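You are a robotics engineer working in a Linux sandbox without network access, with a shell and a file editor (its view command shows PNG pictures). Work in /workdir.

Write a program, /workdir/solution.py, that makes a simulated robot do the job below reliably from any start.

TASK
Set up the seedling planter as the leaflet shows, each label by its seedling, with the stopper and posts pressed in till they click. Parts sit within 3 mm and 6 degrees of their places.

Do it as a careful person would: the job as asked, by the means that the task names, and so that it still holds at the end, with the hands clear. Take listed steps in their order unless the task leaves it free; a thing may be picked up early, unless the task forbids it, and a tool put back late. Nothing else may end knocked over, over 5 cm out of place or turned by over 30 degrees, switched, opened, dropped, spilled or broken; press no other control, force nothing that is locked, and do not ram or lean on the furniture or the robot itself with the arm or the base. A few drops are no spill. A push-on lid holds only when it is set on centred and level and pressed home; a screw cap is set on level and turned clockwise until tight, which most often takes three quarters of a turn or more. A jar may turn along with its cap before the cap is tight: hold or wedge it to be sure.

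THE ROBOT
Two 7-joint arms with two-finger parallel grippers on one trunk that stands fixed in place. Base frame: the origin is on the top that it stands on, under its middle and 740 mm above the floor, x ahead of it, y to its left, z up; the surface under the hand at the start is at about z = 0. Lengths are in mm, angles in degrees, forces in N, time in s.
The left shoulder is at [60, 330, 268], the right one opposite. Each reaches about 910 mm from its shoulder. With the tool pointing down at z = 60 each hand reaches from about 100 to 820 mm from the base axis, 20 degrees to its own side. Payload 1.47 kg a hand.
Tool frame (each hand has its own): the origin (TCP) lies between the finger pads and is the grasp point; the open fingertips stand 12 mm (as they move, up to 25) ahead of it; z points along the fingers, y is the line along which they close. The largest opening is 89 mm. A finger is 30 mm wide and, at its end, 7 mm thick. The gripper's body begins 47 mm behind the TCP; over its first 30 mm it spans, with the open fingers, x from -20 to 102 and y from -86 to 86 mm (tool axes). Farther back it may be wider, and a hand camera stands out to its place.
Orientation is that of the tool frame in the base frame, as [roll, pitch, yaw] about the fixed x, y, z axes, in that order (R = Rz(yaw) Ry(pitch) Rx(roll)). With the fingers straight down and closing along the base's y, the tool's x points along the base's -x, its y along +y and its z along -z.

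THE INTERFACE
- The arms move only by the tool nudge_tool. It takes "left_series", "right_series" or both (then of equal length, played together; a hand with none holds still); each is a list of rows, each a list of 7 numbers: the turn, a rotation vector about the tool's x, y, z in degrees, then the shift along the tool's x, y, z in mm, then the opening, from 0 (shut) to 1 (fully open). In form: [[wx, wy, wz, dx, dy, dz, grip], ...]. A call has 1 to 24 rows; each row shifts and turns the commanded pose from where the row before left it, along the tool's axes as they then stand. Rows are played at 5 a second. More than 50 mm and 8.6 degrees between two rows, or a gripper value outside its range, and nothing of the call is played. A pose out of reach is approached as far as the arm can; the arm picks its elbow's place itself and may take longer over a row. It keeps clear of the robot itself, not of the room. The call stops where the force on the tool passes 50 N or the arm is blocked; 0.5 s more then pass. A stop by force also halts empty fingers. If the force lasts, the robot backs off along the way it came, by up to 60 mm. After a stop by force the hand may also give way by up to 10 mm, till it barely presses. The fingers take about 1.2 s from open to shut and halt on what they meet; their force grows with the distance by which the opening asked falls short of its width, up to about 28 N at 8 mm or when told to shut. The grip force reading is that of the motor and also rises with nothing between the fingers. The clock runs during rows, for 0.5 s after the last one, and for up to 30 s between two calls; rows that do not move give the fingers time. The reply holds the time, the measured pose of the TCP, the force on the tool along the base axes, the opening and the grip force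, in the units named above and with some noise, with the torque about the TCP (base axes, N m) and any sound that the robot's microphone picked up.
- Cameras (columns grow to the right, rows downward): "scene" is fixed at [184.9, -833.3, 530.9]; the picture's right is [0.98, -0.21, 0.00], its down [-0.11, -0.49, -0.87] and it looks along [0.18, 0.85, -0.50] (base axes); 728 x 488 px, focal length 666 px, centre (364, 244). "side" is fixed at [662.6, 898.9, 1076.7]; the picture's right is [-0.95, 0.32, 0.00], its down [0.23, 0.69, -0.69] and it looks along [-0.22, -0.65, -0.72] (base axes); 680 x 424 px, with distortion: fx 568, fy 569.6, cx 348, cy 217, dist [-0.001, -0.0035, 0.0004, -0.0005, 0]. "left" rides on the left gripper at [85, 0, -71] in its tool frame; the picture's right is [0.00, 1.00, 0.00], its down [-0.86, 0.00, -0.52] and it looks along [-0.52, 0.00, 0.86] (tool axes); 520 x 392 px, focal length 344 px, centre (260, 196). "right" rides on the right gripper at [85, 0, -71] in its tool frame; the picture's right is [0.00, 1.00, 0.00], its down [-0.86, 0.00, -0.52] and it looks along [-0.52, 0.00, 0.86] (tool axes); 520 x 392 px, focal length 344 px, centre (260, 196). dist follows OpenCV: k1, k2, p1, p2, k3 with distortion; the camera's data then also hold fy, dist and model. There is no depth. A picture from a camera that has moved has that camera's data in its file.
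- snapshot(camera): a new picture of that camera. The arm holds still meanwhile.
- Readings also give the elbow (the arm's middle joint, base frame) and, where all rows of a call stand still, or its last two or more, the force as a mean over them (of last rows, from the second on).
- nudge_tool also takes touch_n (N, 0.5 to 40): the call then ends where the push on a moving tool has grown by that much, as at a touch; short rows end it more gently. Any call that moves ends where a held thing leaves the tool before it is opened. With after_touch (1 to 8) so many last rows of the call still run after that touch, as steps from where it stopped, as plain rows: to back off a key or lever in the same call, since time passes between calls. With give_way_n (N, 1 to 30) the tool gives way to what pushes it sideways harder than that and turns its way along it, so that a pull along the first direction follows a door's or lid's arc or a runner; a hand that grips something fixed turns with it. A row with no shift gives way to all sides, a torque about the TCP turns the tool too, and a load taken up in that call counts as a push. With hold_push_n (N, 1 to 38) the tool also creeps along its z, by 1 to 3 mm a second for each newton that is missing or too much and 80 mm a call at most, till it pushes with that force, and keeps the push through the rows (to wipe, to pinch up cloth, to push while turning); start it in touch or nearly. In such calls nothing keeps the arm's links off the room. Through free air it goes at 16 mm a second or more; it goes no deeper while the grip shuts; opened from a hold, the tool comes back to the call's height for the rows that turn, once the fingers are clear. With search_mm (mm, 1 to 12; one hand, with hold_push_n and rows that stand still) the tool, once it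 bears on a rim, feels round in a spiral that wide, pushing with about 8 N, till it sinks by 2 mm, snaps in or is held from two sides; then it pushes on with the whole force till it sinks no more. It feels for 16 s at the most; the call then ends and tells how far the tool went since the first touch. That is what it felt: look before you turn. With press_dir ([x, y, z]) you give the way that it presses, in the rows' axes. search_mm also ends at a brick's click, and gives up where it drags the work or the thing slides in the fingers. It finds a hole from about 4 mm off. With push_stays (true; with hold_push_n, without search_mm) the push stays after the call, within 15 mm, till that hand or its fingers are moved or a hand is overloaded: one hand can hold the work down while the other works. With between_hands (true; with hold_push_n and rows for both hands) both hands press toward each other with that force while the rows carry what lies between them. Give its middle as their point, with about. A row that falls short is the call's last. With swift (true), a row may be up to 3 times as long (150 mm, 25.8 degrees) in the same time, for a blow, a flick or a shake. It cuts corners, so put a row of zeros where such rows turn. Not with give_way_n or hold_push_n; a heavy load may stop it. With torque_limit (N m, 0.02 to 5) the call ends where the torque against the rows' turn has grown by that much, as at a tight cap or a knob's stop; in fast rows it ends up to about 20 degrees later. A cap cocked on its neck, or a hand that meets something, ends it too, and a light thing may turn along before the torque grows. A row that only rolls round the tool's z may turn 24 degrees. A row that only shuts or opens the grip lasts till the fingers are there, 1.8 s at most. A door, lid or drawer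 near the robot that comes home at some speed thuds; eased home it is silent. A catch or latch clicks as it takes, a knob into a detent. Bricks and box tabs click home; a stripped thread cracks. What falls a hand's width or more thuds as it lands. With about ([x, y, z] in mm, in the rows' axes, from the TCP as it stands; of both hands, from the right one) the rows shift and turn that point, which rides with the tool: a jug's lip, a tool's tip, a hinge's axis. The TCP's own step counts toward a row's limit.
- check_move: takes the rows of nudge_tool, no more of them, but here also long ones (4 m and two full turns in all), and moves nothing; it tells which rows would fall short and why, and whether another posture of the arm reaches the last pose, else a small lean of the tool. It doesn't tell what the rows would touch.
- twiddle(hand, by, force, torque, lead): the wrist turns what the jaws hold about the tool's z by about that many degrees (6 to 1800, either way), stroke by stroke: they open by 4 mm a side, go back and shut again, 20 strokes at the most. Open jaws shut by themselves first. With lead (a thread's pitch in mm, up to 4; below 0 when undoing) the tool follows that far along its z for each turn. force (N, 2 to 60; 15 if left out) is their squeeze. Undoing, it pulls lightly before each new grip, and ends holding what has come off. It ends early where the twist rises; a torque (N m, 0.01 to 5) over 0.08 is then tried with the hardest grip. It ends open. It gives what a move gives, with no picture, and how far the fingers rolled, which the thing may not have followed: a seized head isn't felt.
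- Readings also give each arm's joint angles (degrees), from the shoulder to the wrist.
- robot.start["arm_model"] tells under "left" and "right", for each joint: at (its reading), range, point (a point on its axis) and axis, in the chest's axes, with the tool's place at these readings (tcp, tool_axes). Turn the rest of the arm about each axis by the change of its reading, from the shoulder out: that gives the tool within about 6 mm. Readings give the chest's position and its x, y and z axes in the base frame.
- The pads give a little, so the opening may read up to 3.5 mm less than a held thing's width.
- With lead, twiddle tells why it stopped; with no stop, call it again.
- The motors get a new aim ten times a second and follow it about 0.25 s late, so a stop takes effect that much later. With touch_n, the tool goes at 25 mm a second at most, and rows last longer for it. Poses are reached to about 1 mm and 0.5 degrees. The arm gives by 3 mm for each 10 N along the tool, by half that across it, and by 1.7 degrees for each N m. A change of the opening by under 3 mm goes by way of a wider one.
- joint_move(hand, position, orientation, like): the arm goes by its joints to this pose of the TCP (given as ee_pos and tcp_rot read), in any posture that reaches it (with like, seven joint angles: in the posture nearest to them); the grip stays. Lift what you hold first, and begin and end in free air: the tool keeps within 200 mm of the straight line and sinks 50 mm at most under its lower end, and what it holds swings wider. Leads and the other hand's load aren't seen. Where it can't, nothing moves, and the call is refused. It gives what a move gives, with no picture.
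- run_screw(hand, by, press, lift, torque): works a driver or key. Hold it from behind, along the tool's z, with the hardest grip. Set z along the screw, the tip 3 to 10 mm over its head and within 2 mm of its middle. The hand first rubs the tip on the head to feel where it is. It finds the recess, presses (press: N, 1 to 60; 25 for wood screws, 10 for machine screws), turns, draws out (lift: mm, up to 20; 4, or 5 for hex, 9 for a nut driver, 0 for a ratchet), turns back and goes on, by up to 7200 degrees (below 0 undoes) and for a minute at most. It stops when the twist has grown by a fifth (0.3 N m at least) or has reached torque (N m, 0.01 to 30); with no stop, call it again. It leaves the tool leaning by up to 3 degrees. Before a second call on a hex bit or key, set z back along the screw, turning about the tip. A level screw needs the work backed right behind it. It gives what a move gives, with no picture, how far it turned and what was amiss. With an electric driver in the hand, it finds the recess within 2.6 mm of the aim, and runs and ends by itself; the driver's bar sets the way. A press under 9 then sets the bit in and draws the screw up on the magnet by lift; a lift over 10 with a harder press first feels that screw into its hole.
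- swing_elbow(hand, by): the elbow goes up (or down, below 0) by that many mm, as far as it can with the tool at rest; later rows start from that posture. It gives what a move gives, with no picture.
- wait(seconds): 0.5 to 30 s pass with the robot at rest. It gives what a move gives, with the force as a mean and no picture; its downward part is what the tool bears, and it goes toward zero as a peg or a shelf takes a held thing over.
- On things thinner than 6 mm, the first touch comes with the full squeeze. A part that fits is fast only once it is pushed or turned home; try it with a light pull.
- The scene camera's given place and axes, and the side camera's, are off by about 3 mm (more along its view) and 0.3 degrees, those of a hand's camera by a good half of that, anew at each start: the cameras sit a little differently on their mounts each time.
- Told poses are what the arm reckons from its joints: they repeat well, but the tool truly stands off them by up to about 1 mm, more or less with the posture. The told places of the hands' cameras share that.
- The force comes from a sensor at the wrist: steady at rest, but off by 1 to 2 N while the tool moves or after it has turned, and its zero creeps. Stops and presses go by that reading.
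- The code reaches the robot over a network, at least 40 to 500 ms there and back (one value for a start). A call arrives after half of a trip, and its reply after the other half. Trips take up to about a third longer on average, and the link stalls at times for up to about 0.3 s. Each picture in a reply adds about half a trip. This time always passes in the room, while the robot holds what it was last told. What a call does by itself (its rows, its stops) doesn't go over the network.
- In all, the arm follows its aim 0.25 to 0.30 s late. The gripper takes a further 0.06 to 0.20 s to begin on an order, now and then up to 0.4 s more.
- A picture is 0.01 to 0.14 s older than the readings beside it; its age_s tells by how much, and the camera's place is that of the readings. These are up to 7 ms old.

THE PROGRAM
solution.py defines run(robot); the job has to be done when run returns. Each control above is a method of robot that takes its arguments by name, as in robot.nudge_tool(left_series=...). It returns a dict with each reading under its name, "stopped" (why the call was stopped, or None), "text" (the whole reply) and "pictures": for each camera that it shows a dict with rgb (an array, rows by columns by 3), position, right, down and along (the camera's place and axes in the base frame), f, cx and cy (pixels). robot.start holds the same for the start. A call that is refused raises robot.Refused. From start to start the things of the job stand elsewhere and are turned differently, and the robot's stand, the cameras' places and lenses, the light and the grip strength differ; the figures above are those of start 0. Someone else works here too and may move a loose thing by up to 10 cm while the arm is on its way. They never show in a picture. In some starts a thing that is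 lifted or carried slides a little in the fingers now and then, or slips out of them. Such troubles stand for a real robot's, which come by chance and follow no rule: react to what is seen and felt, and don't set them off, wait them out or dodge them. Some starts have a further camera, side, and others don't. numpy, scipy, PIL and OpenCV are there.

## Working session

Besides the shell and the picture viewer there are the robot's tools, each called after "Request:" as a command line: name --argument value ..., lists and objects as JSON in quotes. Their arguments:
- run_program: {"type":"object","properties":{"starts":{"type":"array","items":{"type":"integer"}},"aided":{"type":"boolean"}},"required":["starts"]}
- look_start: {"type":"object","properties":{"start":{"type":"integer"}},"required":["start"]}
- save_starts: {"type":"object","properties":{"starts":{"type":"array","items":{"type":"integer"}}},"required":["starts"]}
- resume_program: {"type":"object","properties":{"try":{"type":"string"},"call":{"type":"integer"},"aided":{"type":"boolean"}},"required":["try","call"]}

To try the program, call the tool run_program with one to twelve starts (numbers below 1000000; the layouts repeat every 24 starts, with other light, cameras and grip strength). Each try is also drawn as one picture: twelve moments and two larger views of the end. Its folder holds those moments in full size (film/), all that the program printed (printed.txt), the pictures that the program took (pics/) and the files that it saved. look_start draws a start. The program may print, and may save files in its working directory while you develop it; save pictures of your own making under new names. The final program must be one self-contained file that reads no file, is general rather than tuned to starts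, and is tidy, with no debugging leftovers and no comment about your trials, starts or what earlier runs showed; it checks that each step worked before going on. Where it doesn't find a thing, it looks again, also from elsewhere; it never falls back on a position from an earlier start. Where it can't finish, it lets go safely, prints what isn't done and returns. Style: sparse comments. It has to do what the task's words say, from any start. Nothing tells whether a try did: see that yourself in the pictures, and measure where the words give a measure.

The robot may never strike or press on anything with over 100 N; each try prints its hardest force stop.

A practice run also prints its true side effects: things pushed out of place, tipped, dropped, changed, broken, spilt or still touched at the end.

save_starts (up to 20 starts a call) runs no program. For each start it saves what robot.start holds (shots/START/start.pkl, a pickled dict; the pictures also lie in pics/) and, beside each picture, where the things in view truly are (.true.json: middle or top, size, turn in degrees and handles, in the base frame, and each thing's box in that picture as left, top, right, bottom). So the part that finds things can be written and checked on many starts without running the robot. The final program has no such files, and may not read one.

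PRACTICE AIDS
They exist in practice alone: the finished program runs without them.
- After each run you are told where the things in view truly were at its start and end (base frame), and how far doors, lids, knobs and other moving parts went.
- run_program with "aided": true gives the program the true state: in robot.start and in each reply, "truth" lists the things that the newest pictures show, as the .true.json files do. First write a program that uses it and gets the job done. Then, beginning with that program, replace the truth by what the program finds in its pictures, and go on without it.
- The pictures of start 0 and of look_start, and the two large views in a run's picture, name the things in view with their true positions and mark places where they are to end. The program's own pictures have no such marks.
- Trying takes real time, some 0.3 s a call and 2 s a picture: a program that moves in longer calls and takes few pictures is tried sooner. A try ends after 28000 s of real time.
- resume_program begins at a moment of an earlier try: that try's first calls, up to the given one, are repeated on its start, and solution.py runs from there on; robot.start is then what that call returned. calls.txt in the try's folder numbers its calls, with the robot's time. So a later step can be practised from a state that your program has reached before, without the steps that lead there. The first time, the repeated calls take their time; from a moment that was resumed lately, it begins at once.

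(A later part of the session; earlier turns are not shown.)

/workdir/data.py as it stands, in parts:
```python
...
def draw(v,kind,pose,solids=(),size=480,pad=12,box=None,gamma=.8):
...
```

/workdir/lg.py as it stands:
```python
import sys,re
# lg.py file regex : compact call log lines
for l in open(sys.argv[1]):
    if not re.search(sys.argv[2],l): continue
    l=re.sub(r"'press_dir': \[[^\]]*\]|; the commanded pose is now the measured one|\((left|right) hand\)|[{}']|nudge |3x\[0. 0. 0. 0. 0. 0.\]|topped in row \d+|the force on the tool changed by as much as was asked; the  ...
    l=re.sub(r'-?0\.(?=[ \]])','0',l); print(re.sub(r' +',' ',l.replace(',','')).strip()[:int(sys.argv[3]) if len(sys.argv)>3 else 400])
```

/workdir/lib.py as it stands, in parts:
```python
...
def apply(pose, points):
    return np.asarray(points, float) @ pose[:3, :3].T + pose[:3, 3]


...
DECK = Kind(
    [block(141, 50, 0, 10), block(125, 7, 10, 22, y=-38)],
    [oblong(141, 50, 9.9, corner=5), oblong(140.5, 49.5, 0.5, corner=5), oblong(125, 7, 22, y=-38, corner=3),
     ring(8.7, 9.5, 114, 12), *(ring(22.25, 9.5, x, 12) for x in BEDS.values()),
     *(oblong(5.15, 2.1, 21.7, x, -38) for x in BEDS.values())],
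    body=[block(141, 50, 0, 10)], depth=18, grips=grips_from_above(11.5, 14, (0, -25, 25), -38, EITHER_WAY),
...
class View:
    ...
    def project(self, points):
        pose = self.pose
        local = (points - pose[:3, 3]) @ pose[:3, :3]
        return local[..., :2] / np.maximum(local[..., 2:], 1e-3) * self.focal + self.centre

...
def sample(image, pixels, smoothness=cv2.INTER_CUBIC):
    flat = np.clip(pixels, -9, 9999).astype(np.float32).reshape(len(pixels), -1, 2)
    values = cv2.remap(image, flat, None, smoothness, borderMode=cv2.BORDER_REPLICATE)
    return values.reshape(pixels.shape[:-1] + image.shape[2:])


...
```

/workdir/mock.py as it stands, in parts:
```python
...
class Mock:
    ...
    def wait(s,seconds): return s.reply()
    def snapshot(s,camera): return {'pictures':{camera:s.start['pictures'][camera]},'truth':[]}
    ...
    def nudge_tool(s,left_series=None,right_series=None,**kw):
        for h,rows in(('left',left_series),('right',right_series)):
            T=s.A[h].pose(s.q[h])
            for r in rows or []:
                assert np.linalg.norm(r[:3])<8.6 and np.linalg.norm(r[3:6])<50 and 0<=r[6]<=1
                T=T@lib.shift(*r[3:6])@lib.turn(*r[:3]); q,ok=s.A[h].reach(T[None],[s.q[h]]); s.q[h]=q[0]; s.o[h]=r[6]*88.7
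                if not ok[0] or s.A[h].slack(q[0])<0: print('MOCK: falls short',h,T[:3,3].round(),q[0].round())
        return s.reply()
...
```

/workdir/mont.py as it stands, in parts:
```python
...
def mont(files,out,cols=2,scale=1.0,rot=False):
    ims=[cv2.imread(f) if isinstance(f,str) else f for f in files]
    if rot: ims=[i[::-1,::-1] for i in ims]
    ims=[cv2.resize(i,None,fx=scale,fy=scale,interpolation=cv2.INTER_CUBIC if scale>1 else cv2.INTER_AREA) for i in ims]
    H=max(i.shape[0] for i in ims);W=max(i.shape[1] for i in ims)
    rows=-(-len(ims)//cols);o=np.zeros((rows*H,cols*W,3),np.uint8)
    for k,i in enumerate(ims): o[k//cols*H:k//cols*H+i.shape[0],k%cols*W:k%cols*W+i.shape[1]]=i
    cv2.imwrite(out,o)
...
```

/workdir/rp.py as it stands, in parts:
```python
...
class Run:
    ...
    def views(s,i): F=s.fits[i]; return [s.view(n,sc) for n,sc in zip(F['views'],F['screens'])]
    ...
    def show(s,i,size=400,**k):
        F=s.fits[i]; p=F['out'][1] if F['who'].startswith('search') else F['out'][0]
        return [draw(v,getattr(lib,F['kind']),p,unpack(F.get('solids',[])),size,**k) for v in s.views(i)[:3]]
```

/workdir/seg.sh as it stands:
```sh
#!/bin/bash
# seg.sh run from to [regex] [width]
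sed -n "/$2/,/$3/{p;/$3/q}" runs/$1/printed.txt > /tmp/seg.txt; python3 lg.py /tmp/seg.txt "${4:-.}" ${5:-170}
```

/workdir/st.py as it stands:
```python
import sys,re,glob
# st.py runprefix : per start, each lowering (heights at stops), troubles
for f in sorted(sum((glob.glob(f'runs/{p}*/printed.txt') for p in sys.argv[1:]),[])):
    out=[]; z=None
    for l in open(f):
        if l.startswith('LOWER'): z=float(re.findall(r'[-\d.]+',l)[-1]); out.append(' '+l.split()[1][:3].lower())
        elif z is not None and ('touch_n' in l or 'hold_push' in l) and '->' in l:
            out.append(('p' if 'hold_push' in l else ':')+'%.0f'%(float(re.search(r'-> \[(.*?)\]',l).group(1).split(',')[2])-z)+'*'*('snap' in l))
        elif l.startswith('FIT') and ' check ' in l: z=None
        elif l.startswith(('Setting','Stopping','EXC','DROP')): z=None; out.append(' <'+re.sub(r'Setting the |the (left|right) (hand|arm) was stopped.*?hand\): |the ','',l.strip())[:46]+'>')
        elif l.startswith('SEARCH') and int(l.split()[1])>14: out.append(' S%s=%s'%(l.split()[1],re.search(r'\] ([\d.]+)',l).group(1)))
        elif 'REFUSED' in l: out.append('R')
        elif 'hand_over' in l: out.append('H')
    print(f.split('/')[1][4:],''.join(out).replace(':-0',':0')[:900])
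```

View /workdir/runs/013_start0/film.png

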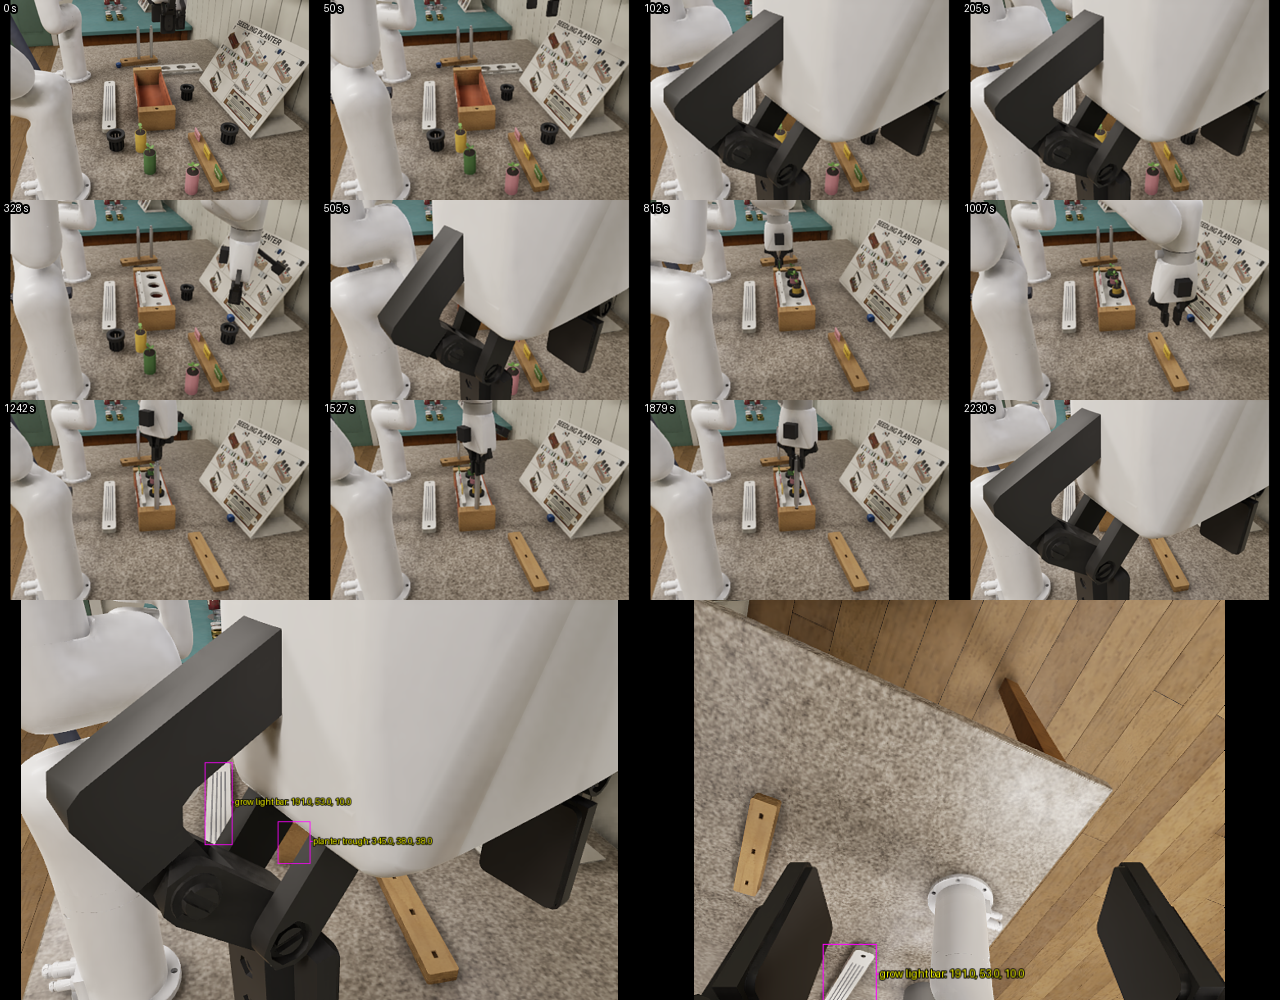

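```bash
cd /workdir && python3 st.py 013; ./seg.sh 013_start0 'PLAN 277' 'SEARCH 341' 'FIT|LOWER|touch_n|hold_push|Setting|PLAN|SEARCH|snap' 190
```

```text
start0  dec:0 <DROP stopper wait [348. -79. 156.]> <stopper: stopper slipped out.> S27=1.59 S28=1.42 <stopper: stopper is not where it was.> S49=1.53 S50=1.39 <Stopping (dev skip) no hand has room to take s> <net cup: net cup is not where it was.> S73=1.73 S74=1.77 cup:1 cup:1 cup:0 see:0 <DROP radish seedling wait [359.  60. 205.]> <radish seedling: radish seedling slipped out.> S129=1.07 S130=1.03 S138=1.37 S139=1.47 see:0 lab:9 <basil label: it does not go in.> lab:9 lab:9 lab:9 lab:10 lab:3 lab:9 <radish label: it does not go in.> lab:3 <DROP squash label nudge_tool [ 436. -298.   69> <squash label: squash label slipped out.> S219=1.44 S220=1.33 lab:10 <squash label: it does not go in.> lab:0 <DROP post joint_move [422. 454. 265.]> <post: post slipped out.> S258=1.03 S259=1.12HH pos:1p1p1:44p44 pos:0p-0p0:45p45 pos:10 pos:12 pos:12 pos:12 pos:12 pos:12 pos:12 <post: it does not go in.> <pos
start14  dec:-1 <DROP stopper joint_move [387. 377. 280.]> <stopper: stopper slipped out.> S29=0.0 S30=0.0 S31=0.4 S32=0.0 S33=0.0 S34=0.0 S35=0.0 S36=0.0 S37=0.0 <Stopping (dev skip) stopper cannot be found> cup:0 cup:0 cup:0 see:0 see:0 see <DROP squash seedling nudge_tool [ 356. -150.  > <squash seedling: squash seedling slipped out.> S89=1.0 S90=1.05 lab:0 <DROP radish label wait [308. -75. 171.]> <radish label: radish label slipped out.> S123=1.29 S124=1.32 lab <DROP squash label wait [ 307. -150.  132.]> <squash label: squash label slipped out.> S150=1.08 S151=1.05 pos:0* <DROP post joint_move [388. 298. 490.]> <post: post slipped out.> S184=1.13 S185=1.23 S193=0.0 <post: left arm finds no way to [351. 341. 141.> <post: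 left arm finds no way to [364. 237. 137.> <post: post is not where it was.> <post: right arm finds no way to [ 240. -720.  > <post: right arm finds no way to [ 240. -720.  
PLAN 277 POST left c4 g5 w16 r38 t0 right c3 g0 w16 r80 t0
FIT 278 measure POST [122] 1.0 [ 0.2 -0.2 0 ] [0 0 0.2] 0.71 17
# 1155.7 l 6x[0 0 0 -0.1 0 30 ] g34 touch_n: 5 -> [462.6 297.6 60.8] [179.8 -0.4 -74.4] F[-0.2 0.0 0.1] T[-0.01 -0.04 0.0] o34.0/0.0
FIT 279 measure POST [123] 1.0 [0.1 0.2 0.2] [ 0.1 0 0 ] 0.55 12
# 1159.2 l 4x[ 0 -0.1 0 -0.2 -0.1 16.8] g34 touch_n: 5 -> [463.1 297.2 44.0] [179.8 -0.4 -74.4] F[-0.5 0.1 -0.1] T[-0.02 -0.09 -0.01] o34.0/0.1
# 1161.0 l 5x[0 0 0 0 0 18.] g34 touch_n: 3 -> [462.7 297.5 25.8] [179.8 -0.4 -74.4] F[0.4 -0.1 0.3] T[0.02 0.07 0.0] o34.0/0.2
FIT 280 <genexpr> POST [124] 0.6 [ 0 0 0] [ 0 0 -0.1] 0.56 5
FIT 281 <genexpr> POST [124] 2 [ 0.1 -1. 1.5] [0.5 1.4 1.1] 0.25 3
FIT 282 <genexpr> POST [125] 0.6 [ 0 0.1 -0.1] [0 0 -0.1] 0.44 4
FIT 283 <genexpr> POST [125] 2 [-0.3 0.3 1.1] [-0.2 0.9 -0.3] 0.67 10
FIT 284 hand_over POST [126] 2 [ 1.1 -0.5 1.1] [-0.4 -0.2 -0.2] 0.82 31
# 1184.7 r 8x[ 0.2 -0.7 -0.1 1.8 -1.4 38.5] g32 touch_n: 5 -> [421.6 -140.4 367.5] [180.0 46.0 -89.7] F[-0.1 0.0 0.0] T[-0.01 -0.01 -0.01] o32.0/0.1
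FIT 285 hand_over POST [127] 1 [ 0 -0.5 -0.4] [-0.2 0 0 ] 0.82 33
# 1188.9 r 8x[ 0 0.2 0 0.4 0 39.9] g32 touch_n: 5 -> [422.3 -111.4 340.0] [180.0 46.1 -89.7] F[0.0 -0.1 0.0] T[0.02 0.0 0.01] o32.0/0.2
FIT 286 <genexpr> POST [128] 0.6 [0.1 0.3 0.4] [ 0.1 0 0 ] 0.81 29
FIT 287 <genexpr> POST [128] 2 [-1.1 0.3 1.3] [ 0.1 0.4 0 ] 0.86 31
FIT 288 measure TROUGH [128] 2 [-0.4 0.2 0 ] [ 0 0 -0.1] 1.0 28
LOWER POST right [0 0] [ 333.4 -118.5 63.9] tool [ 333.6 -118.6 219.1]
# 1222.5 r 9x[0 0 0 0 -0.1 21. ] g0 touch_n: 4 -> [334.1 -118.2 220.3] [179.9 -0.1 39.8] F[0.4 0.1 0.5] T[0.05 -0.04 0.0] o15.6/28.1 ["s : the force on the tool changed by as much as was ask
FIT 289 <genexpr> POST [129] 0.6 [0 0.3 0.2] [ 0.1 -0.2 0 ] 0.88 29
FIT 290 <genexpr> POST [129] 2 [-0.9 0.3 1.1] [ 0.2 -0.1 0 ] 0.88 30
# 1226.4 r 6x[0 0 0 0 0 0] g0 hold_push_n: 10 give_way_n: 3 -> [335.7 -117.4 220.4] [-179.9 0.1 39.8] F[-0.7 -1.4 10.0] T[-0.16 0.09 0.0] o15.6/28.2
# 1228.4 r 6x[0 0 0 0 0 0] g0 hold_push_n: 16 give_way_n: 3 -> [336.0 -116.7 220.4] [-179.9 -0.2 39.8] F[-0.7 -1.3 14.8] T[-0.12 0.05 0.0] o15.6/27.7
# 1237.3 r 8x[ 0 0 0 0 0 16.] g0 touch_n: 4 -> [333.7 -117.5 263.0] [179.8 0.0 39.7] F[0.1 -0.1 0.6] T[0.0 0.01 0.0] o0.0/23.5 ["s : the force on the tool changed by as much as was asked; th
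# 1239.4 r 6x[0 0 0 0 0 0] g0 hold_push_n: 30 give_way_n: 3 -> [337.1 -114.9 262.7] [179.5 -1.4 39.7] F[-0.3 -0.7 29.7] T[-0.1 0.02 0.0] o0.0/22.4
FIT 291 measure TROUGH [130] 2 [-0.3 -0.1 0 ] [ 0 0 0] 1.0 19
FIT 292 check POST [130] 0.8 [-0.3 0.1 0.9] [ 0.5 1. 0 ] 0.9 18
PLAN 293 POST right c3 g0 w16 r80 t0 right c3 g0 w16 r80 t0
FIT 294 measure TROUGH [131] 2 [ 0.1 0 -0.1] [ 0 0 0.1] 0.95 19
FIT 295 measure POST [131] 0.5 [-0.3 -0.2 0.1] [ 0.1 -0.1 0 ] 0.93 39
# 1252.5 r 6x[ 0 0 0 -0.1 0 30 ] g34 touch_n: 5 -> [332.8 -118.6 252.9] [-179.7 0.1 40.7] F[-0.3 0.0 0.1] T[0.0 -0.04 0.0] o34.0/0.0
FIT 296 measure TROUGH [132] 2 [ 0 0.1 -0.1] [ 0 0 0] 0.95 19
FIT 297 measure POST [132] 0.5 [ 0 -0.1 0 ] [0 0 0] 1.0 42
# 1255.9 r 4x[ 0 0 0 -0.1 0 17.1] g34 touch_n: 5 -> [332.7 -118.6 235.8] [-179.7 0.2 40.7] F[-0.1 -0.2 0.1] T[0.03 -0.01 0.0] o34.0/0.1
# 1257.8 r 5x[ 0 0 0 0 0 18.] g34 touch_n: 3 -> [332.9 -118.8 217.5] [-179.7 0.2 40.7] F[-0.1 0.1 -0.1] T[-0.01 -0.02 0.0] o34.0/0.1
FIT 298 <genexpr> POST [133] 0.6 [ 0.3 -0.4 0 ] [ 0 -0.1 0 ] 0.82 28
FIT 299 <genexpr> POST [133] 2 [ 0.8 -0.4 -0.4] [ 0 -0.2 0 ] 0.79 26
FIT 300 measure TROUGH [133] 2 [ 0.1 -0.1 0 ] [ 0 0 0] 0.96 27
LOWER POST right [0 0] [ 333.3 -118.5 63.5] tool [ 333.3 -119. 217.6]
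# 1275.0 r 11x[ 0 0 0 0.1 0.1 27. ] g0 touch_n: 4 -> [333.7 -118.9 217.5] [-179.7 0.1 40.7] F[0.3 -0.2 0.5] T[0.03 -0.02 -0.01] o15.6/27.8 ["s : the force on the tool changed by as much as w
FIT 301 <genexpr> POST [134] 0.6 [-0.2 -0.5 -0.1] [ 0.1 0.1 0 ] 0.9 27
FIT 302 <genexpr> POST [134] 2 [-0.4 -0.5 0.1] [0.1 0.2 0 ] 0.9 27
# 1278.9 r 6x[0 0 0 0 0 0] g0 hold_push_n: 10 give_way_n: 3 -> [334.7 -117.5 217.5] [-179.9 0.1 40.7] F[0.6 -0.8 9.2] T[-0.08 -0.11 0.0] o15.6/27.5
# 1281.0 r 6x[0 0 0 0 0 0] g0 hold_push_n: 16 give_way_n: 3 -> [335.9 -117.2 217.7] [-179.8 0.2 40.7] F[-0.9 -1.1 14.3] T[-0.11 0.08 0.0] o15.6/28.4
# 1289.5 r 8x[0 0 0 0 0 16.] g0 touch_n: 4 -> [333.6 -118.4 262.8] [-179.8 0.2 40.7] F[0.1 0.0 1.0] T[0.0 0.01 0.0] o0.0/23.2 ["s : the force on the tool changed by as much as was asked; the
# 1291.5 r 6x[0 0 0 0 0 0] g0 hold_push_n: 30 give_way_n: 3 -> [338.0 -115.5 262.7] [180.0 -1.4 40.7] F[-0.3 -0.7 29.9] T[-0.07 -0.01 0.0] o0.0/22.1
FIT 303 measure TROUGH [135] 2 [-0.2 -0.2 0 ] [ 0 0 0.1] 1.0 18
FIT 304 check POST [135] 0.8 [-0.1 -0.1 1.1] [ 0.3 0.4 0 ] 1.0 22
PLAN 305 POST right c3 g0 w16 r80 t0 right c3 g0 w16 r80 t0
FIT 306 measure TROUGH [136] 2 [-0.1 0.3 0 ] [0 0 0.1] 0.95 19
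FIT 307 measure POST [136] 0.5 [-0.2 -0.1 0.1] [ 0.1 0 0 ] 0.95 40
# 1304.5 r 6x[0 0 0 -0.1 0 30 ] g34 touch_n: 5 -> [333.1 -118.5 253.2] [179.8 0.2 40.7] F[-0.2 0.1 -0.1] T[-0.02 -0.02 0.01] o34.0/0.0
FIT 308 measure TROUGH [137] 2 [-0.3 0 -0.1] [ 0 0 0] 0.95 19
FIT 309 measure POST [137] 0.5 [-0.1 -0.1 0.1] [ 0 -0.1 0 ] 0.95 40
# 1307.9 r 4x[0 0.1 0 -0.5 -0.2 17. ] g34 touch_n: 5 -> [333.5 -118.5 236.5] [179.8 0.2 40.7] F[0.1 0.1 0.0] T[-0.02 0.0 0.0] o34.0/0.0
# 1309.8 r 5x[0 0 0 -0.1 0 18. ] g34 touch_n: 3 -> [333.3 -118.6 217.7] [179.8 0.3 40.7] F[-0.1 -0.2 0.2] T[0.03 -0.02 0.0] o34.0/0.0
FIT 310 <genexpr> POST [138] 0.6 [ 0.3 -0.4 0.2] [-0.1 -0.1 0 ] 0.82 28
FIT 311 <genexpr> POST [138] 2 [ 0.8 -0.4 -0.3] [-0.1 -0.2 0 ] 0.82 28
FIT 312 measure TROUGH [138] 2 [ 0.5 0 0 ] [0 0 -0.1] 0.96 26
LOWER POST right [0 0] [ 333.4 -118.4 63.4] tool [ 333.8 -118.6 217.9]
# 1332.9 r 9x[ 0.3 0 0 -0.1 -0.2 21. ] g0 touch_n: 4 -> [333.9 -117.9 227.8] [179.6 0.4 25.8] F[-0.1 -0.1 -0.2] T[0.03 0.01 -0.01] o15.6/27.8 ["s : the force on the tool changed by as much a
FIT 313 <genexpr> POST [139] 0.6 [-0.1 -0.4 -0.1] [-0.2 0.2 0 ] 0.9 27
FIT 314 <genexpr> POST [139] 2 [-0.3 -0.4 0 ] [-0.2 0.3 0 ] 0.85 28
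FIT 315 <genexpr> POST [140] 0.6 [0 -0.2 -0.2] [0 0.2 0 ] 0.74 26
FIT 316 <genexpr> POST [140] 2 [ 0.9 -0.4 -0.3] [-0.1 -0.2 0 ] 0.88 28
LOWER POST right [2.9 1.6] [ 333.4 -118.4 63.4] tool [ 334.1 -118.3 217.6]
# 1344.8 r 11x[0 0 0 0.3 -0.2 27. ] g0 touch_n: 4 -> [334.9 -121.1 229.9] [179.5 0.4 25.8] F[-0.1 -0.1 0.5] T[0.02 -0.02 0.0] o15.6/28.3 ["s : the force on the tool changed by as much as was
FIT 317 <genexpr> POST [141] 0.6 [-0.2 -0.5 0 ] [-0.2 -0.1 0 ] 0.91 29
FIT 318 <genexpr> POST [141] 2 [-0.1 -0.2 -0.1] [-0.1 -0.1 0 ] 0.83 29
FIT 319 <genexpr> POST [142] 0.6 [-0.2 -0.4 -0.1] [-0.2 -0.1 0 ] 0.94 30
FIT 320 <genexpr> POST [142] 2 [ 1.1 -0.3 -1. ] [-0.2 -0.6 0 ] 0.88 28
LOWER POST right [0 3.3] [ 333.4 -118.4 63.4] tool [ 334.3 -118.5 217.7]
# 1363.4 r 9x[ 0 -0.1 0 0.1 -0.3 21. ] g0 touch_n: 4 -> [337.7 -119.7 230.0] [179.9 0.0 25.8] F[-0.1 -0.1 0.5] T[-0.02 0.01 0.0] o15.6/27.9 ["s : the force on the tool changed by as much as 
FIT 321 <genexpr> POST [143] 0.6 [-0.2 -0.4 0 ] [-0.3 -0.3 0 ] 0.84 27
FIT 322 <genexpr> POST [143] 2 [ 1.2 -0.4 -0.5] [-0.2 -1. 0 ] 0.88 30
FIT 323 <genexpr> POST [144] 0.6 [-0.2 -0.4 0 ] [-0.2 -0.3 0 ] 0.91 29
FIT 324 <genexpr> POST [144] 2 [ 1. -0.4 -0.3] [-0.2 -0.8 0 ] 0.82 28
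LOWER POST right [-2.9 1.6] [ 333.4 -118.4 63.4] tool [ 334.3 -118.5 217.8]
# 1382.0 r 9x[-0.1 0 -0.1 -0.3 0.3 21. ] g0 touch_n: 4 -> [336.8 -116.5 229.9] [-179.7 0.0 25.6] F[0.0 0.1 0.6] T[-0.01 0.0 -0.01] o15.6/27.4 ["s : the force on the tool changed by as much a
FIT 325 <genexpr> POST [145] 0.6 [-0.2 -0.4 0 ] [-0.2 -0.4 0 ] 0.91 29
FIT 326 <genexpr> POST [145] 2 [-0.2 -0.4 0 ] [-0.3 -0.4 0 ] 0.91 29
FIT 327 <genexpr> POST [146] 0.6 [-0.1 -0.4 0 ] [-0.2 -0.4 0 ] 0.94 30
FIT 328 <genexpr> POST [146] 2 [ 0.1 -0.4 -0.3] [-0.2 -0.5 0 ] 0.94 30
LOWER POST right [-2.9 -1.7] [ 333.4 -118.4 63.4] tool [ 334.1 -118.5 217.7]
# 1391.8 r 12x[0 0 0 0 0 29.] g0 touch_n: 4 -> [333.3 -114.6 230.0] [-179.8 0.0 25.6] F[-0.3 -0.4 0.5] T[0.05 -0.01 0.0] o15.6/28.1 ["s : the force on the tool changed by as much as was aske
FIT 329 <genexpr> POST [147] 0.6 [-0.2 -0.4 0 ] [-0.2 -0.4 0 ] 0.88 28
FIT 330 <genexpr> POST [147] 2 [ 0.6 -0.4 -0.9] [-0.2 -0.6 0 ] 0.88 28
FIT 331 <genexpr> POST [148] 0.6 [-0.2 -0.4 0 ] [-0.2 -0.4 0 ] 0.84 27
FIT 332 <genexpr> POST [148] 2 [ 0.3 -0.4 -0.4] [-0.2 -0.6 0 ] 0.88 28
LOWER POST right [0 -3.3] [ 333.4 -118.4 63.4] tool [ 334.2 -118.5 217.7]
# 1410.3 r 9x[-0.1 0 -0.1 0.5 0.3 21. ] g0 touch_n: 4 -> [330.9 -117.0 229.8] [-179.8 0.0 25.6] F[0.1 -0.3 0.7] T[0.01 0.03 0.0] o15.6/27.6 ["s : the force on the tool changed by as much as 
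FIT 333 <genexpr> POST [149] 0.6 [-0.3 -0.4 0 ] [-0.3 -0.7 0 ] 0.91 29
FIT 334 <genexpr> POST [149] 2 [-0.2 -0.4 0 ] [-0.3 -0.7 0 ] 0.88 28
FIT 335 <genexpr> POST [150] 0.6 [-0.2 -0.4 0 ] [-0.2 -0.6 0 ] 0.88 28
FIT 336 <genexpr> POST [150] 2 [ 1.3 -0.4 -0.6] [-0.2 -1.4 0 ] 0.85 29
LOWER POST right [ 2.9 -1.7] [ 333.4 -118.4 63.4] tool [ 334.2 -118.6 217.8]
# 1424.5 r 10x[0 0 0 -0.1 0.1 25. ] g0 touch_n: 4 -> [331.2 -120.4 230.0] [179.9 -0.4 25.6] F[0.1 -0.2 0.6] T[-0.01 0.01 0.0] o15.6/27.2 ["s : the force on the tool changed by as much as was
FIT 337 <genexpr> POST [151] 0.6 [-0.3 -0.4 0.1] [-0.3 -0.8 0 ] 0.88 28
FIT 338 <genexpr> POST [151] 2 [-0.1 -0.4 -0.1] [-0.3 -0.9 0 ] 0.88 28
FIT 339 <genexpr> POST [152] 0.6 [-0.3 -0.4 0.1] [-0.3 -0.8 0 ] 0.81 26
FIT 340 <genexpr> POST [152] 2 [-0.1 -0.4 -0.1] [-0.3 -1. 0 ] 0.78 25
Setting the post: it does not go in.
# 1440.0 r 24x[ 0.1 0.1 0 -0.9 -0.6 93.9] g0 touch_n: 3 -> [321.0 -238.9 170.8] [180.0 -0.5 55.7] F[0.0 0.0 -0.3] T[-0.01 0.0 0.0] o15.6/28.2
# 1442.1 r 5x[ 0 0 0 -0.2 -0.1 19.6] g0 touch_n: 3 -> [321.5 -238.7 154.0] [180.0 -0.5 55.7] F[-0.2 0.0 0.4] T[0.01 0.01 0.0] o15.6/27.7 ["s : the force on the tool changed by as much as was
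Setting the post: the post was laid down for a better grip.
SEARCH 341 post [153 154 155] 1.23 [ 321. -239. 87.] -80 0 ([358.0 447.0 95.0] -84.0 0) ([320.0 -239.0 87.0] 67.0 180)
```

```bash
cd /workdir && cat mont.py; cat > /tmp/a.py <<'EOF'
from rp import *
R=Run('013_start0')
ims=[]
for i in (259,485):
    p=R.fits[i]['out'][1]
    for v in R.views(i)[:2]:
        for z in (8,166):
            uv=v.project(apply(p,[0,0,z])); g=(np.arange(240)-120)/240*56
            ims.append((255*(sample(v.rgb,np.stack(np.meshgrid(g+uv[0],g+uv[1]),-1)).clip(0,255)/255)**.8).astype(np.uint8)[:,:,::-1])
for i in (28,50,139,525):
    p=R.fits[i]['out'][1]
    for v in R.views(i)[:3]:
        uv=v.project(apply(p,[0,0,12])); g=(np.arange(240)-120)/240*64
        ims.append((255*(sample(v.rgb,np.stack(np.meshgrid(g+uv[0],g+uv[1]),-1)).clip(0,255)/255)**.6).astype(np.uint8)[:,:,::-1])
ims=ims[:20]
cv2.imwrite('v/a.png',np.vstack([np.hstack(ims[k:k+4]) for k in range(0,len(ims),4)]))
EOF
rm -f v/a.png; PYTHONPATH=. python3 /tmp/a.py
```

```text
import sys,cv2,numpy as np
def mont(files,out,cols=2,scale=1.0,rot=False):
    ims=[cv2.imread(f) if isinstance(f,str) else f for f in files]
    if rot: ims=[i[::-1,::-1] for i in ims]
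    ims=[cv2.resize(i,None,fx=scale,fy=scale,interpolation=cv2.INTER_CUBIC if scale>1 else cv2.INTER_AREA) for i in ims]
    H=max(i.shape[0] for i in ims);W=max(i.shape[1] for i in ims)
    rows=-(-len(ims)//cols);o=np.zeros((rows*H,cols*W,3),np.uint8)
    for k,i in enumerate(ims): o[k//cols*H:k//cols*H+i.shape[0],k%cols*W:k%cols*W+i.shape[1]]=i
    cv2.imwrite(out,o)
if __name__=='__main__':
    mont(sys.argv[4:],'v/a.png',int(sys.argv[1]),float(sys.argv[2]),sys.argv[3]=='1')Traceback (most recent call last):
  File "/tmp/a.py", line 1, in <module>
    from rp import *
  File "/workdir/rp.py", line 1, in <module>
    from data import *
  File "/workdir/data.py", line 1, in <module>
    from lib import *
  File "/workdir/lib.py", line 8, in <module>
    import cv2
ModuleNotFoundError: No module named 'cv2'
```

View /workdir/v/a.png

```text
The path /workdir/v/a.png does not exist. Please provide a valid path.
```

```bash
cd /workdir && echo $PYTHONPATH; cat > py <<'EOF'
#!/bin/bash
cd /workdir; rm -f v/a.png; OMP_NUM_THREADS=1 PYTHONPATH=/workdir:$PYTHONPATH exec python3 "$@"
EOF
chmod +x py; ./py /tmp/a.py
```

```text
(no output)
```

View /workdir/v/a.png

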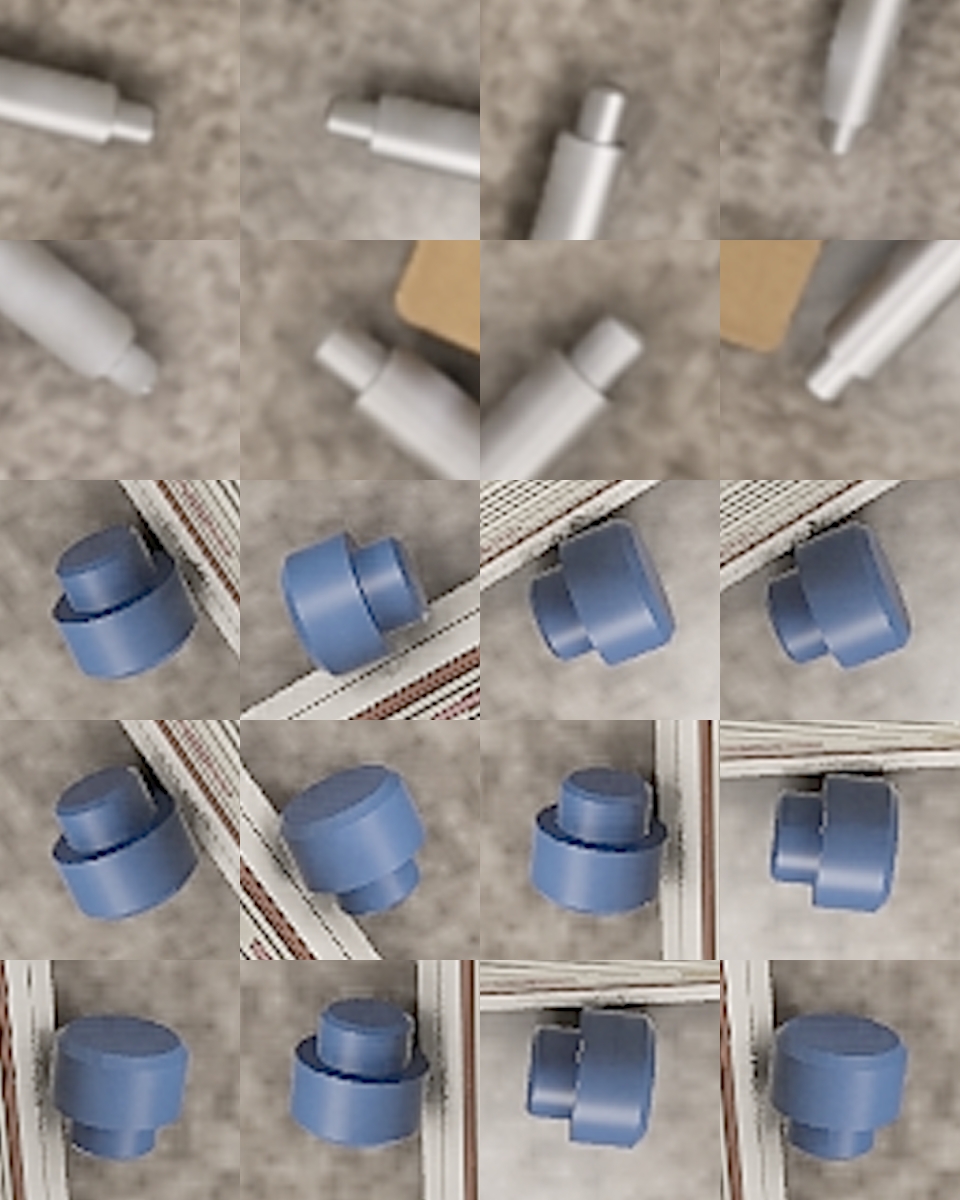

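```bash
cd /workdir && ./seg.sh 013_start0 'PLAN 160' 'Setting' 'FIT|LOWER|touch_n|hold_push|Setting|PLAN|SEARCH|snap|wait' 150 | cut -c1-150; grep -A3 -E '^LOWER LABEL' runs/013_start0/printed.txt | grep LOWER; grep -E 'touch_n.: 4' runs/013_start0/printed.txt | sed -n '7,16p' | python3 lg.py /dev/stdin . 150; grep -c snap runs/013_start0/printed.txt
```

```text
PLAN 160 LABEL right c5 g1 w4 r43 t0 right c7 g1 w4 r13 t0
# 746.1 wait r [] -> [435.4 -376.6 151.6] [179.8 -0.1 89.5] F[0.0 0.2 0.1] T[-0.03 0.0 0.0] o22.1/0.1
FIT 161 measure LABEL_HOLDER [75] 2 [-0.7 -0.5 0 ] [0 0 0] 1.0 10
FIT 162 measure LABEL [75] 0.5 [ 0.2 -0.2 0 ] [ 0.1 -0.1 -0.2] 1.0 28
# 750.7 r 6x[0 0 0 -0.1 0 30 ] g22 touch_n: 5 -> [435.2 -377.6 83.3] [-180.0 -0.1 89.5] F[-0.3 0.0 0.1] T[0.01 -0.05 0.0] o22.1/0.0
# 752.0 wait r [] -> [435.2 -377.5 83.3] [-180.0 -0.1 89.5] F[-0.3 0.0 0.2] T[0.0 -0.04 0.0] o22.1/0.0
FIT 163 measure LABEL_HOLDER [76] 2 [ 0.1 0.2 -0.1] [ 0 0 0.1] 1.0 8
FIT 164 measure LABEL [76] 0.5 [-0.2 0.3 -0.1] [-0.1 -0.2 -0.5] 0.96 22
# 754.2 r 4x[-0.2 -0.1 0.4 0.5 -0.1 17.2] g22 touch_n: 5 -> [435.4 -377.5 65.8] [-180.0 -0.1 89.5] F[0.1 0.1 0.0] T[-0.02 0.01 0.0] o22.1/0.0
# 756.0 r 5x[0 0 0 0 -0.1 18. ] g22 touch_n: 3 -> [435.5 -377.5 48.3] [-180.0 -0.1 89.5] F[0.1 -0.1 -0.1] T[0.02 0.02 0.01] o22.1/0.0
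# 768.6 wait r [] -> [316.4 135.9 170.8] [-179.8 -0.2 86.2] F[0.0 -0.2 -0.3] T[0.03 0.0 -0.01] o4.1/25.5
FIT 165 <genexpr> LABEL [77] 0.6 [-0.3 -0.8 0 ] [0 -0.1 0.1] 0.88 14
FIT 166 <genexpr> LABEL [77] 2 [-0.7 -0.3 0.5] [ 0.6 -0.9 -1.1] 0.82 14
FIT 167 measure DECK [77] 2 [-0.2 0.3 0 ] [ 0 0 0] 1.0 24
LOWER LABEL right [0 0] [315.9 137.9 68.7] tool [316.4 137.6 110.1]
# 773.5 wait r [] -> [317.2 138.0 131.8] [-179.7 -0.1 85.7] F[0.1 -0.1 -0.3] T[0.01 0.01 0.0] o4.1/26.3
# 775.9 wait r [] -> [315.9 137.5 129.7] [-179.7 -0.1 85.7] F[0.2 -0.2 -0.2] T[0.04 0.03 -0.01] o4.1/25.7
# 778.2 wait r [] -> [317.0 137.1 127.9] [-179.7 -0.1 86.2] F[0.2 0.0 -0.3] T[0.01 0.03 0.0] o4.1/25.3
# 780.6 wait r [] -> [316.1 137.6 125.6] [-179.2 -0.2 86.1] F[-0.1 0.0 -0.2] T[0.0 0.0 -0.01] o4.1/25.9
# 783.0 wait r [] -> [316.6 137.8 123.6] [-179.7 -0.1 86.1] F[-0.2 -0.1 -0.3] T[0.01 -0.03 0.0] o4.1/25.9
# 784.6 r 8x[0 0 0 -0.2 0.1 20 ] g0 touch_n: 4 -> [317.0 138.0 119.5] [-179.7 -0.1 86.1] F[-0.1 0.0 0.0] T[-0.01 -0.01 0.0] o4.1/25.2 ["s : the force 
# 785.9 wait r [] -> [317.1 138.1 119.9] [-179.7 -0.1 86.1] F[0.0 0.1 0.0] T[-0.01 -0.01 0.0] o4.1/25.8
FIT 168 <genexpr> LABEL [78] 0.6 [-0.3 -0.5 0 ] [ 0.1 -0.1 -0.2] 0.74 14
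FIT 169 <genexpr> LABEL [78] 2 [-0.6 -0.3 0.4] [ 1.5 -1. -0.4] 0.88 15
# 789.3 wait r [] -> [316.7 137.9 133.9] [-179.7 -0.1 86.1] F[-0.1 -0.1 -0.1] T[0.02 -0.01 -0.01] o4.1/25.6
FIT 170 <genexpr> LABEL [79] 0.6 [0 -0.7 0 ] [ 0.1 -0.2 -0.2] 0.86 19
FIT 171 <genexpr> LABEL [79] 2 [-0.2 -0.4 0.1] [ 0.7 -0.7 -1.2] 0.83 15
Setting the basil label: it does not go in.
LOWER LABEL right [0 0] [315.9 137.9  68.7] tool [316.4 137.6 110.1]
LOWER LABEL right [0 0] [316.1 138.3  68.9] tool [316.5 138.1 110.1]
LOWER LABEL right [1.  0.5] [316.1 138.3  68.9] tool [316.6 137.9 110.1]
LOWER LABEL right [0.  1.1] [316.1 138.3  68.9] tool [316.6 137.7 110.1]
LOWER LABEL right [-1.   0.5] [316.1 138.3  68.9] tool [315.8 137.6 110.1]
LOWER LABEL right [-1.  -0.6] [316.1 138.3  68.9] tool [315.5 136.9 108. ]
LOWER LABEL right [0 0] [310.   62.   68.7] tool [310.2  62.1 110.4]
LOWER LABEL right [0 0] [310.2  62.9  68.7] tool [310.2  63.4 108.9]
LOWER LABEL right [0 0] [303.8 -12.6  68.7] tool [303.5 -12.3 109.7]
LOWER LABEL right [0 0] [304.2 -12.6  68.8] tool [304.1 -12.2 109.8]
# 784.6 r 8x[0 0 0 -0.2 0.1 20 ] g0 touch_n: 4 -> [317.0 138.0 119.5] [-179.7 -0.1 86.1] F[-0.1 0.0 0.0] T[-0.01 -0.01 0.0] o4.1/25.2 ["s : the force 
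# 800.3 r 12x[0 0 0 0 0.2 28. ] g0 touch_n: 4 -> [316.3 138.0 119.3] [-179.7 -0.2 85.6] F[-0.1 -0.2 -0.1] T[0.04 -0.01 0.0] o4.1/25.3 ["s : the force 
# 810.1 r 12x[ 0 0 0 -0.1 0.2 28. ] g0 touch_n: 4 -> [316.9 137.4 119.1] [-179.7 -0.2 86.1] F[-0.4 0.2 0.0] T[0.01 0.03 0.0] o4.1/26.1 ["s : the force
# 826.6 r 9x[0 0 0 -0.2 0.1 22. ] g0 touch_n: 4 -> [317.2 138.1 119.1] [-179.7 -0.2 85.6] F[-0.2 0.0 0.0] T[0.0 0.03 0.0] o4.1/25.7 ["s : the force on
# 845.3 r 9x[0 0 0.1 -0.7 -0.8 20 ] g0 touch_n: 4 -> [316.9 138.6 119.8] [179.0 -0.7 84.9] F[0.0 -0.5 0.3] T[0.02 0.02 0.0] o4.1/25.6 ["s : the force 
# 860.2 r 10x[0 0 0 1.5 -1. 23.9] g0 touch_n: 4 -> [314.7 138.2 111.0] [177.4 3.3 84.2] F[0.4 0.9 1.3] T[0.11 0.01 0.04] o4.1/25.9 ["s : the force on 
# 909.6 r 8x[-0.6 0.3 -0.6 0.9 -0.7 19.9] g0 touch_n: 4 -> [309.6 62.0 119.8] [179.7 -0.1 85.5] F[0.8 0.6 0.7] T[-0.04 0.03 0.0] o4.1/26.1 ["s : the f
# 934.7 r 8x[ 0 0 0 1.6 -0.1 19.9] g0 touch_n: 4 -> [310.2 63.9 111.8] [179.7 4.0 84.8] F[0.3 1.1 0.7] T[0.08 -0.05 0.01] o4.1/25.5 ["s : the force on
# 1035.0 r 12x[ 0 0 0 0.2 -0.4 28. ] g0 touch_n: 4 -> [304.1 -12.0 119.2] [179.2 0.7 85.4] F[0.0 -0.4 0.1] T[0.01 0.01 0.0] o4.1/24.9 ["s : the force 
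# 1060.5 r 9x[-0.2 0.1 0.1 -0.1 -0.9 20 ] g0 touch_n: 4 -> [304.1 -12.5 109.5] [179.3 0.4 85.3] F[0.0 -0.1 0.3] T[-0.01 -0.02 0.0] o4.1/25.7 ["s : the
1
```

```bash
cd /workdir && cat > /tmp/a.py <<'EOF'
from rp import *
R=Run('013_start0')
ims=[]
for i in range(161,172):
    F=R.fits[i]; print(i,F['who'],F['kind'],F['views'])
for i in (165,168,169): ims.append(R.show(i,450)[0])
v=R.views(169)[0]; F=R.fits[168]; D=F['out'][0]
uv=v.project(apply(D,[-97,-38,22])); ims.append(draw(v,DECK,D,[],450,box=(*uv,70)))
v=R.views(168)[0]; uv=v.project(apply(D,[-97,-38,22])); ims.append(draw(v,DECK,D,[],450,box=(*uv,50)))
ims.append(cv2.resize(v.rgb[:,:,::-1].astype(np.uint8),(450,340)))
mont(ims,'v/a.png',3)
EOF
./py /tmp/a.py
```

```text
161 measure LABEL_HOLDER [75]
162 measure LABEL [75]
163 measure LABEL_HOLDER [76]
164 measure LABEL [76]
165 <genexpr> LABEL [77]
166 <genexpr> LABEL [77]
167 measure DECK [77]
168 <genexpr> LABEL [78]
169 <genexpr> LABEL [78]
170 <genexpr> LABEL [79]
171 <genexpr> LABEL [79]
```

View /workdir/v/a.png

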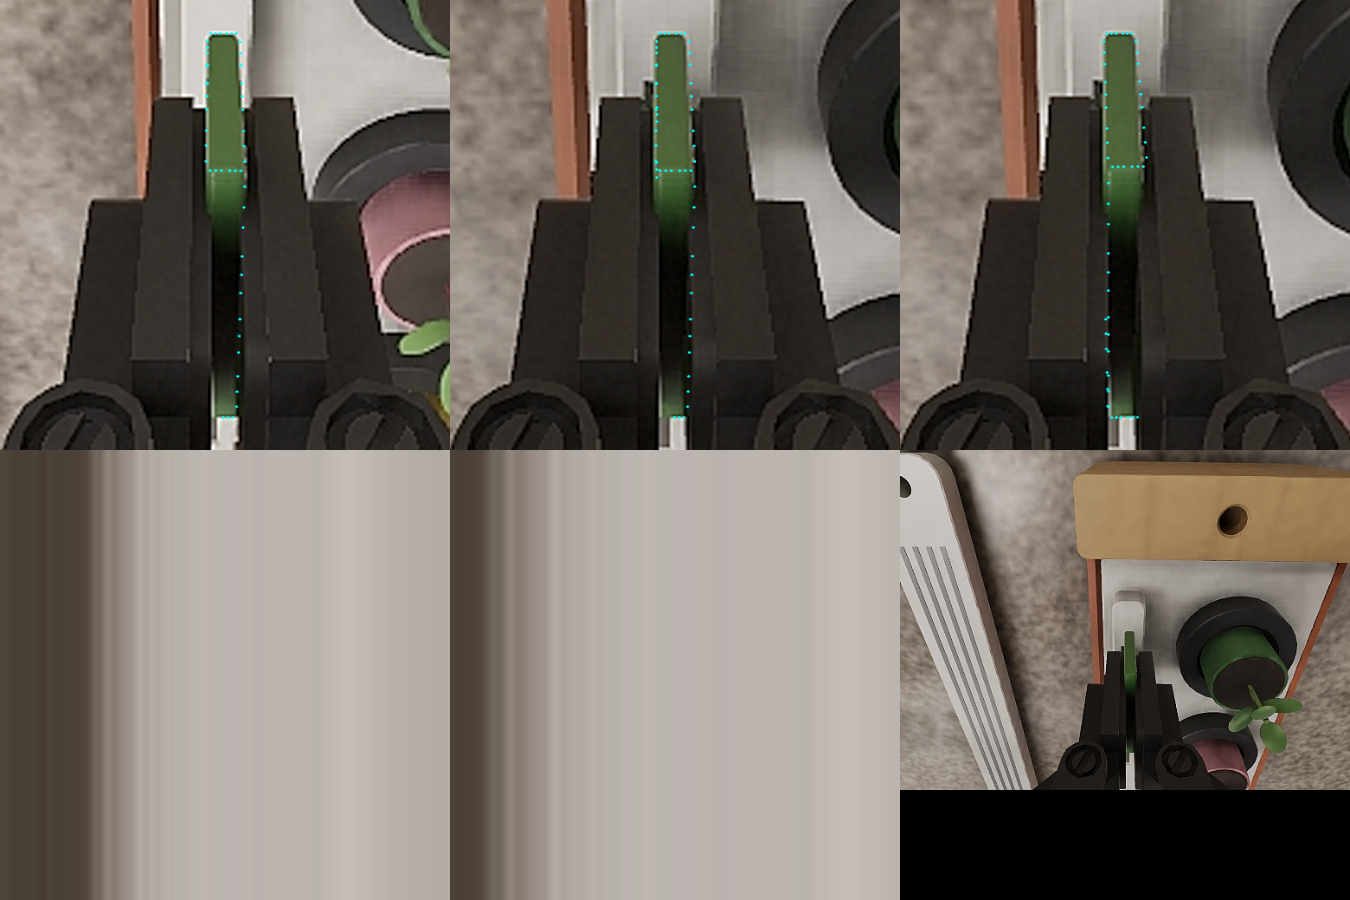

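```bash
cd /workdir && grep -nE ' 78[3-7]' runs/013_start0/calls.txt | cut -c1-150; cat > solution.py <<'EOF'
import numpy as np
from scipy.spatial.transform import Rotation
np.set_printoptions(precision=1,suppress=True)
def run(robot):
    S={'L':robot.wait(seconds=0.5)}
    pos=lambda:np.array(S['L']['right_ee_pos'])
    R=Rotation.from_euler('xyz',S['L']['right_tcp_rot'],degrees=True).as_matrix()
    def go(steps,tag=None,**o):
        t=S['L']['clock']
        try: S['L']=L=robot.nudge_tool(right_series=[[0,0,0,*map(float,np.array(s)@R),0] for s in steps],**o)
        except robot.Refused as e: print('refused',e); return
        extra=[l for l in L['text'].split('\n') if not l.startswith(('left_','right_','chest','clock'))]
        if tag: print(' ',tag,round(L['clock']-t,1),pos()-C,L['right_wrist_force'],str(extra)[:130] if extra else '')
    C=np.array([315.9,137.9,110.0])
    def spiral():
        a=np.arange(25)*np.pi/4; r=np.r_[0,np.linspace(1,3.2,24)]
        return np.diff(np.c_[r*np.cos(a),r*np.sin(a),0*a],axis=0)
    for variant in 'AB':
        for off in [(1.5,0),(0,1.8),(-1.3,-1.3),(-2,1)]:
            go([(0,0,(126-pos()[2])/4)]*4)
            for k in range(2): d=C+[*off,0]-pos(); go([(d[0],d[1],-1.5)])
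            print(variant,off)
            go([(0,0,-2.5)]*7,'touch',touch_n=4)
            if pos()[2]>114:
                if variant=='A': go(spiral(),'spiral',hold_push_n=3,touch_n=5)
                else: go([(0,0,0)]*4,'search',hold_push_n=3,search_mm=3)
                go([(0,0,0)]*6,'press',hold_push_n=4,give_way_n=2)
            print('  ',[(t['centre'],t['yaw'],t['tilt']) for t in robot.snapshot(camera='right')['truth'] if t['name'] in('planter trough','planter deck','basil label')])
    print(' '*3000)
EOF
```

```text
445:445 783.0 s wait
446:446 784.6 s nudge_tool
447:447 785.9 s wait
448:448 786.2 s snapshot
```

Request:
resume_program --try "013_start0" --call 447 --aided true

```text
start 0: the program ran to its end; ended at 880 s after 55 calls; force stops 0; side effects: planter basil label is still touched; picture: runs/014_start0/film.png
truly, at the start (base frame, mm): planter trough middle [345.0, 38.0, 38.0], turned -95.0 degrees; planter deck middle [492.0, 318.0, 11.0], turned -2.0 degrees; net cup middle [485.0, 48.0, 26.0], turned 75.0 degrees; basil seedling middle [276.0, -304.0, 44.0], turned 119.0 degrees; basil label middle [435.0, -376.0, 26.0], turned -90.0 degrees; net cup middle [198.0, -191.0, 26.0], turned 169.0 degrees; radish seedling middle [362.0, -389.0, 44.0], turned -13.0 degrees; radish label middle [436.0, -216.0, 26.0], turned -90.0 degrees; net cup middle [531.0, -228.0, 26.0], turned 79.0 degrees; squash seedling middle [266.0, -215.0, 44.0], turned -92.0 degrees; squash label middle [435.0, -296.0, 26.0], turned -90.0 degrees; grow light bar middle [191.0, 53.0, 10.0], turned -94.0 degrees; filler stopper middle [254.0, 402.0, 12.0], turned -116.0 degrees; lamp post middle [358.0, 447.0, 95.0], turned -84.0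 degrees; lamp post middle [423.0, 454.0, 95.0], turned -84.0 degrees; leaflet middle [689.0, -20.0, 133.0], turned -87.0 degrees
truly, at the end (base frame, mm): planter trough middle [345.0, 38.0, 38.0], turned -94.0 degrees; planter deck middle [344.0, 39.0, 69.0], turned -95.0 degrees; net cup middle [353.0, -15.0, 54.0], turned 70.0 degrees; basil seedling middle [364.0, 135.0, 76.0], turned 115.0 degrees; basil label middle [314.0, 139.0, 88.0], turned -94.0 degrees; net cup middle [359.0, 60.0, 54.0], turned 148.0 degrees; radish seedling middle [359.0, 61.0, 76.0], turned 81.0 degrees; radish label middle [436.0, -216.0, 26.0], turned -90.0 degrees; net cup middle [364.0, 135.0, 54.0], turned 71.0 degrees; squash seedling middle [353.0, -14.0, 76.0], turned -82.0 degrees; squash label middle [435.0, -296.0, 26.0], turned -90.0 degrees; grow light bar middle [191.0, 53.0, 10.0], turned -94.0 degrees; filler stopper middle [586.0, -126.0, 13.0], turned 174.0 degrees; lamp post middle [358.0, 447.0, 95.0], turned -84.0 degrees; lamp post middle [423.0, 454.0, 95.0], turned -84.0 degrees; post holder middle [358.0, 447.0, 10.0], turned -84.0 degrees
```

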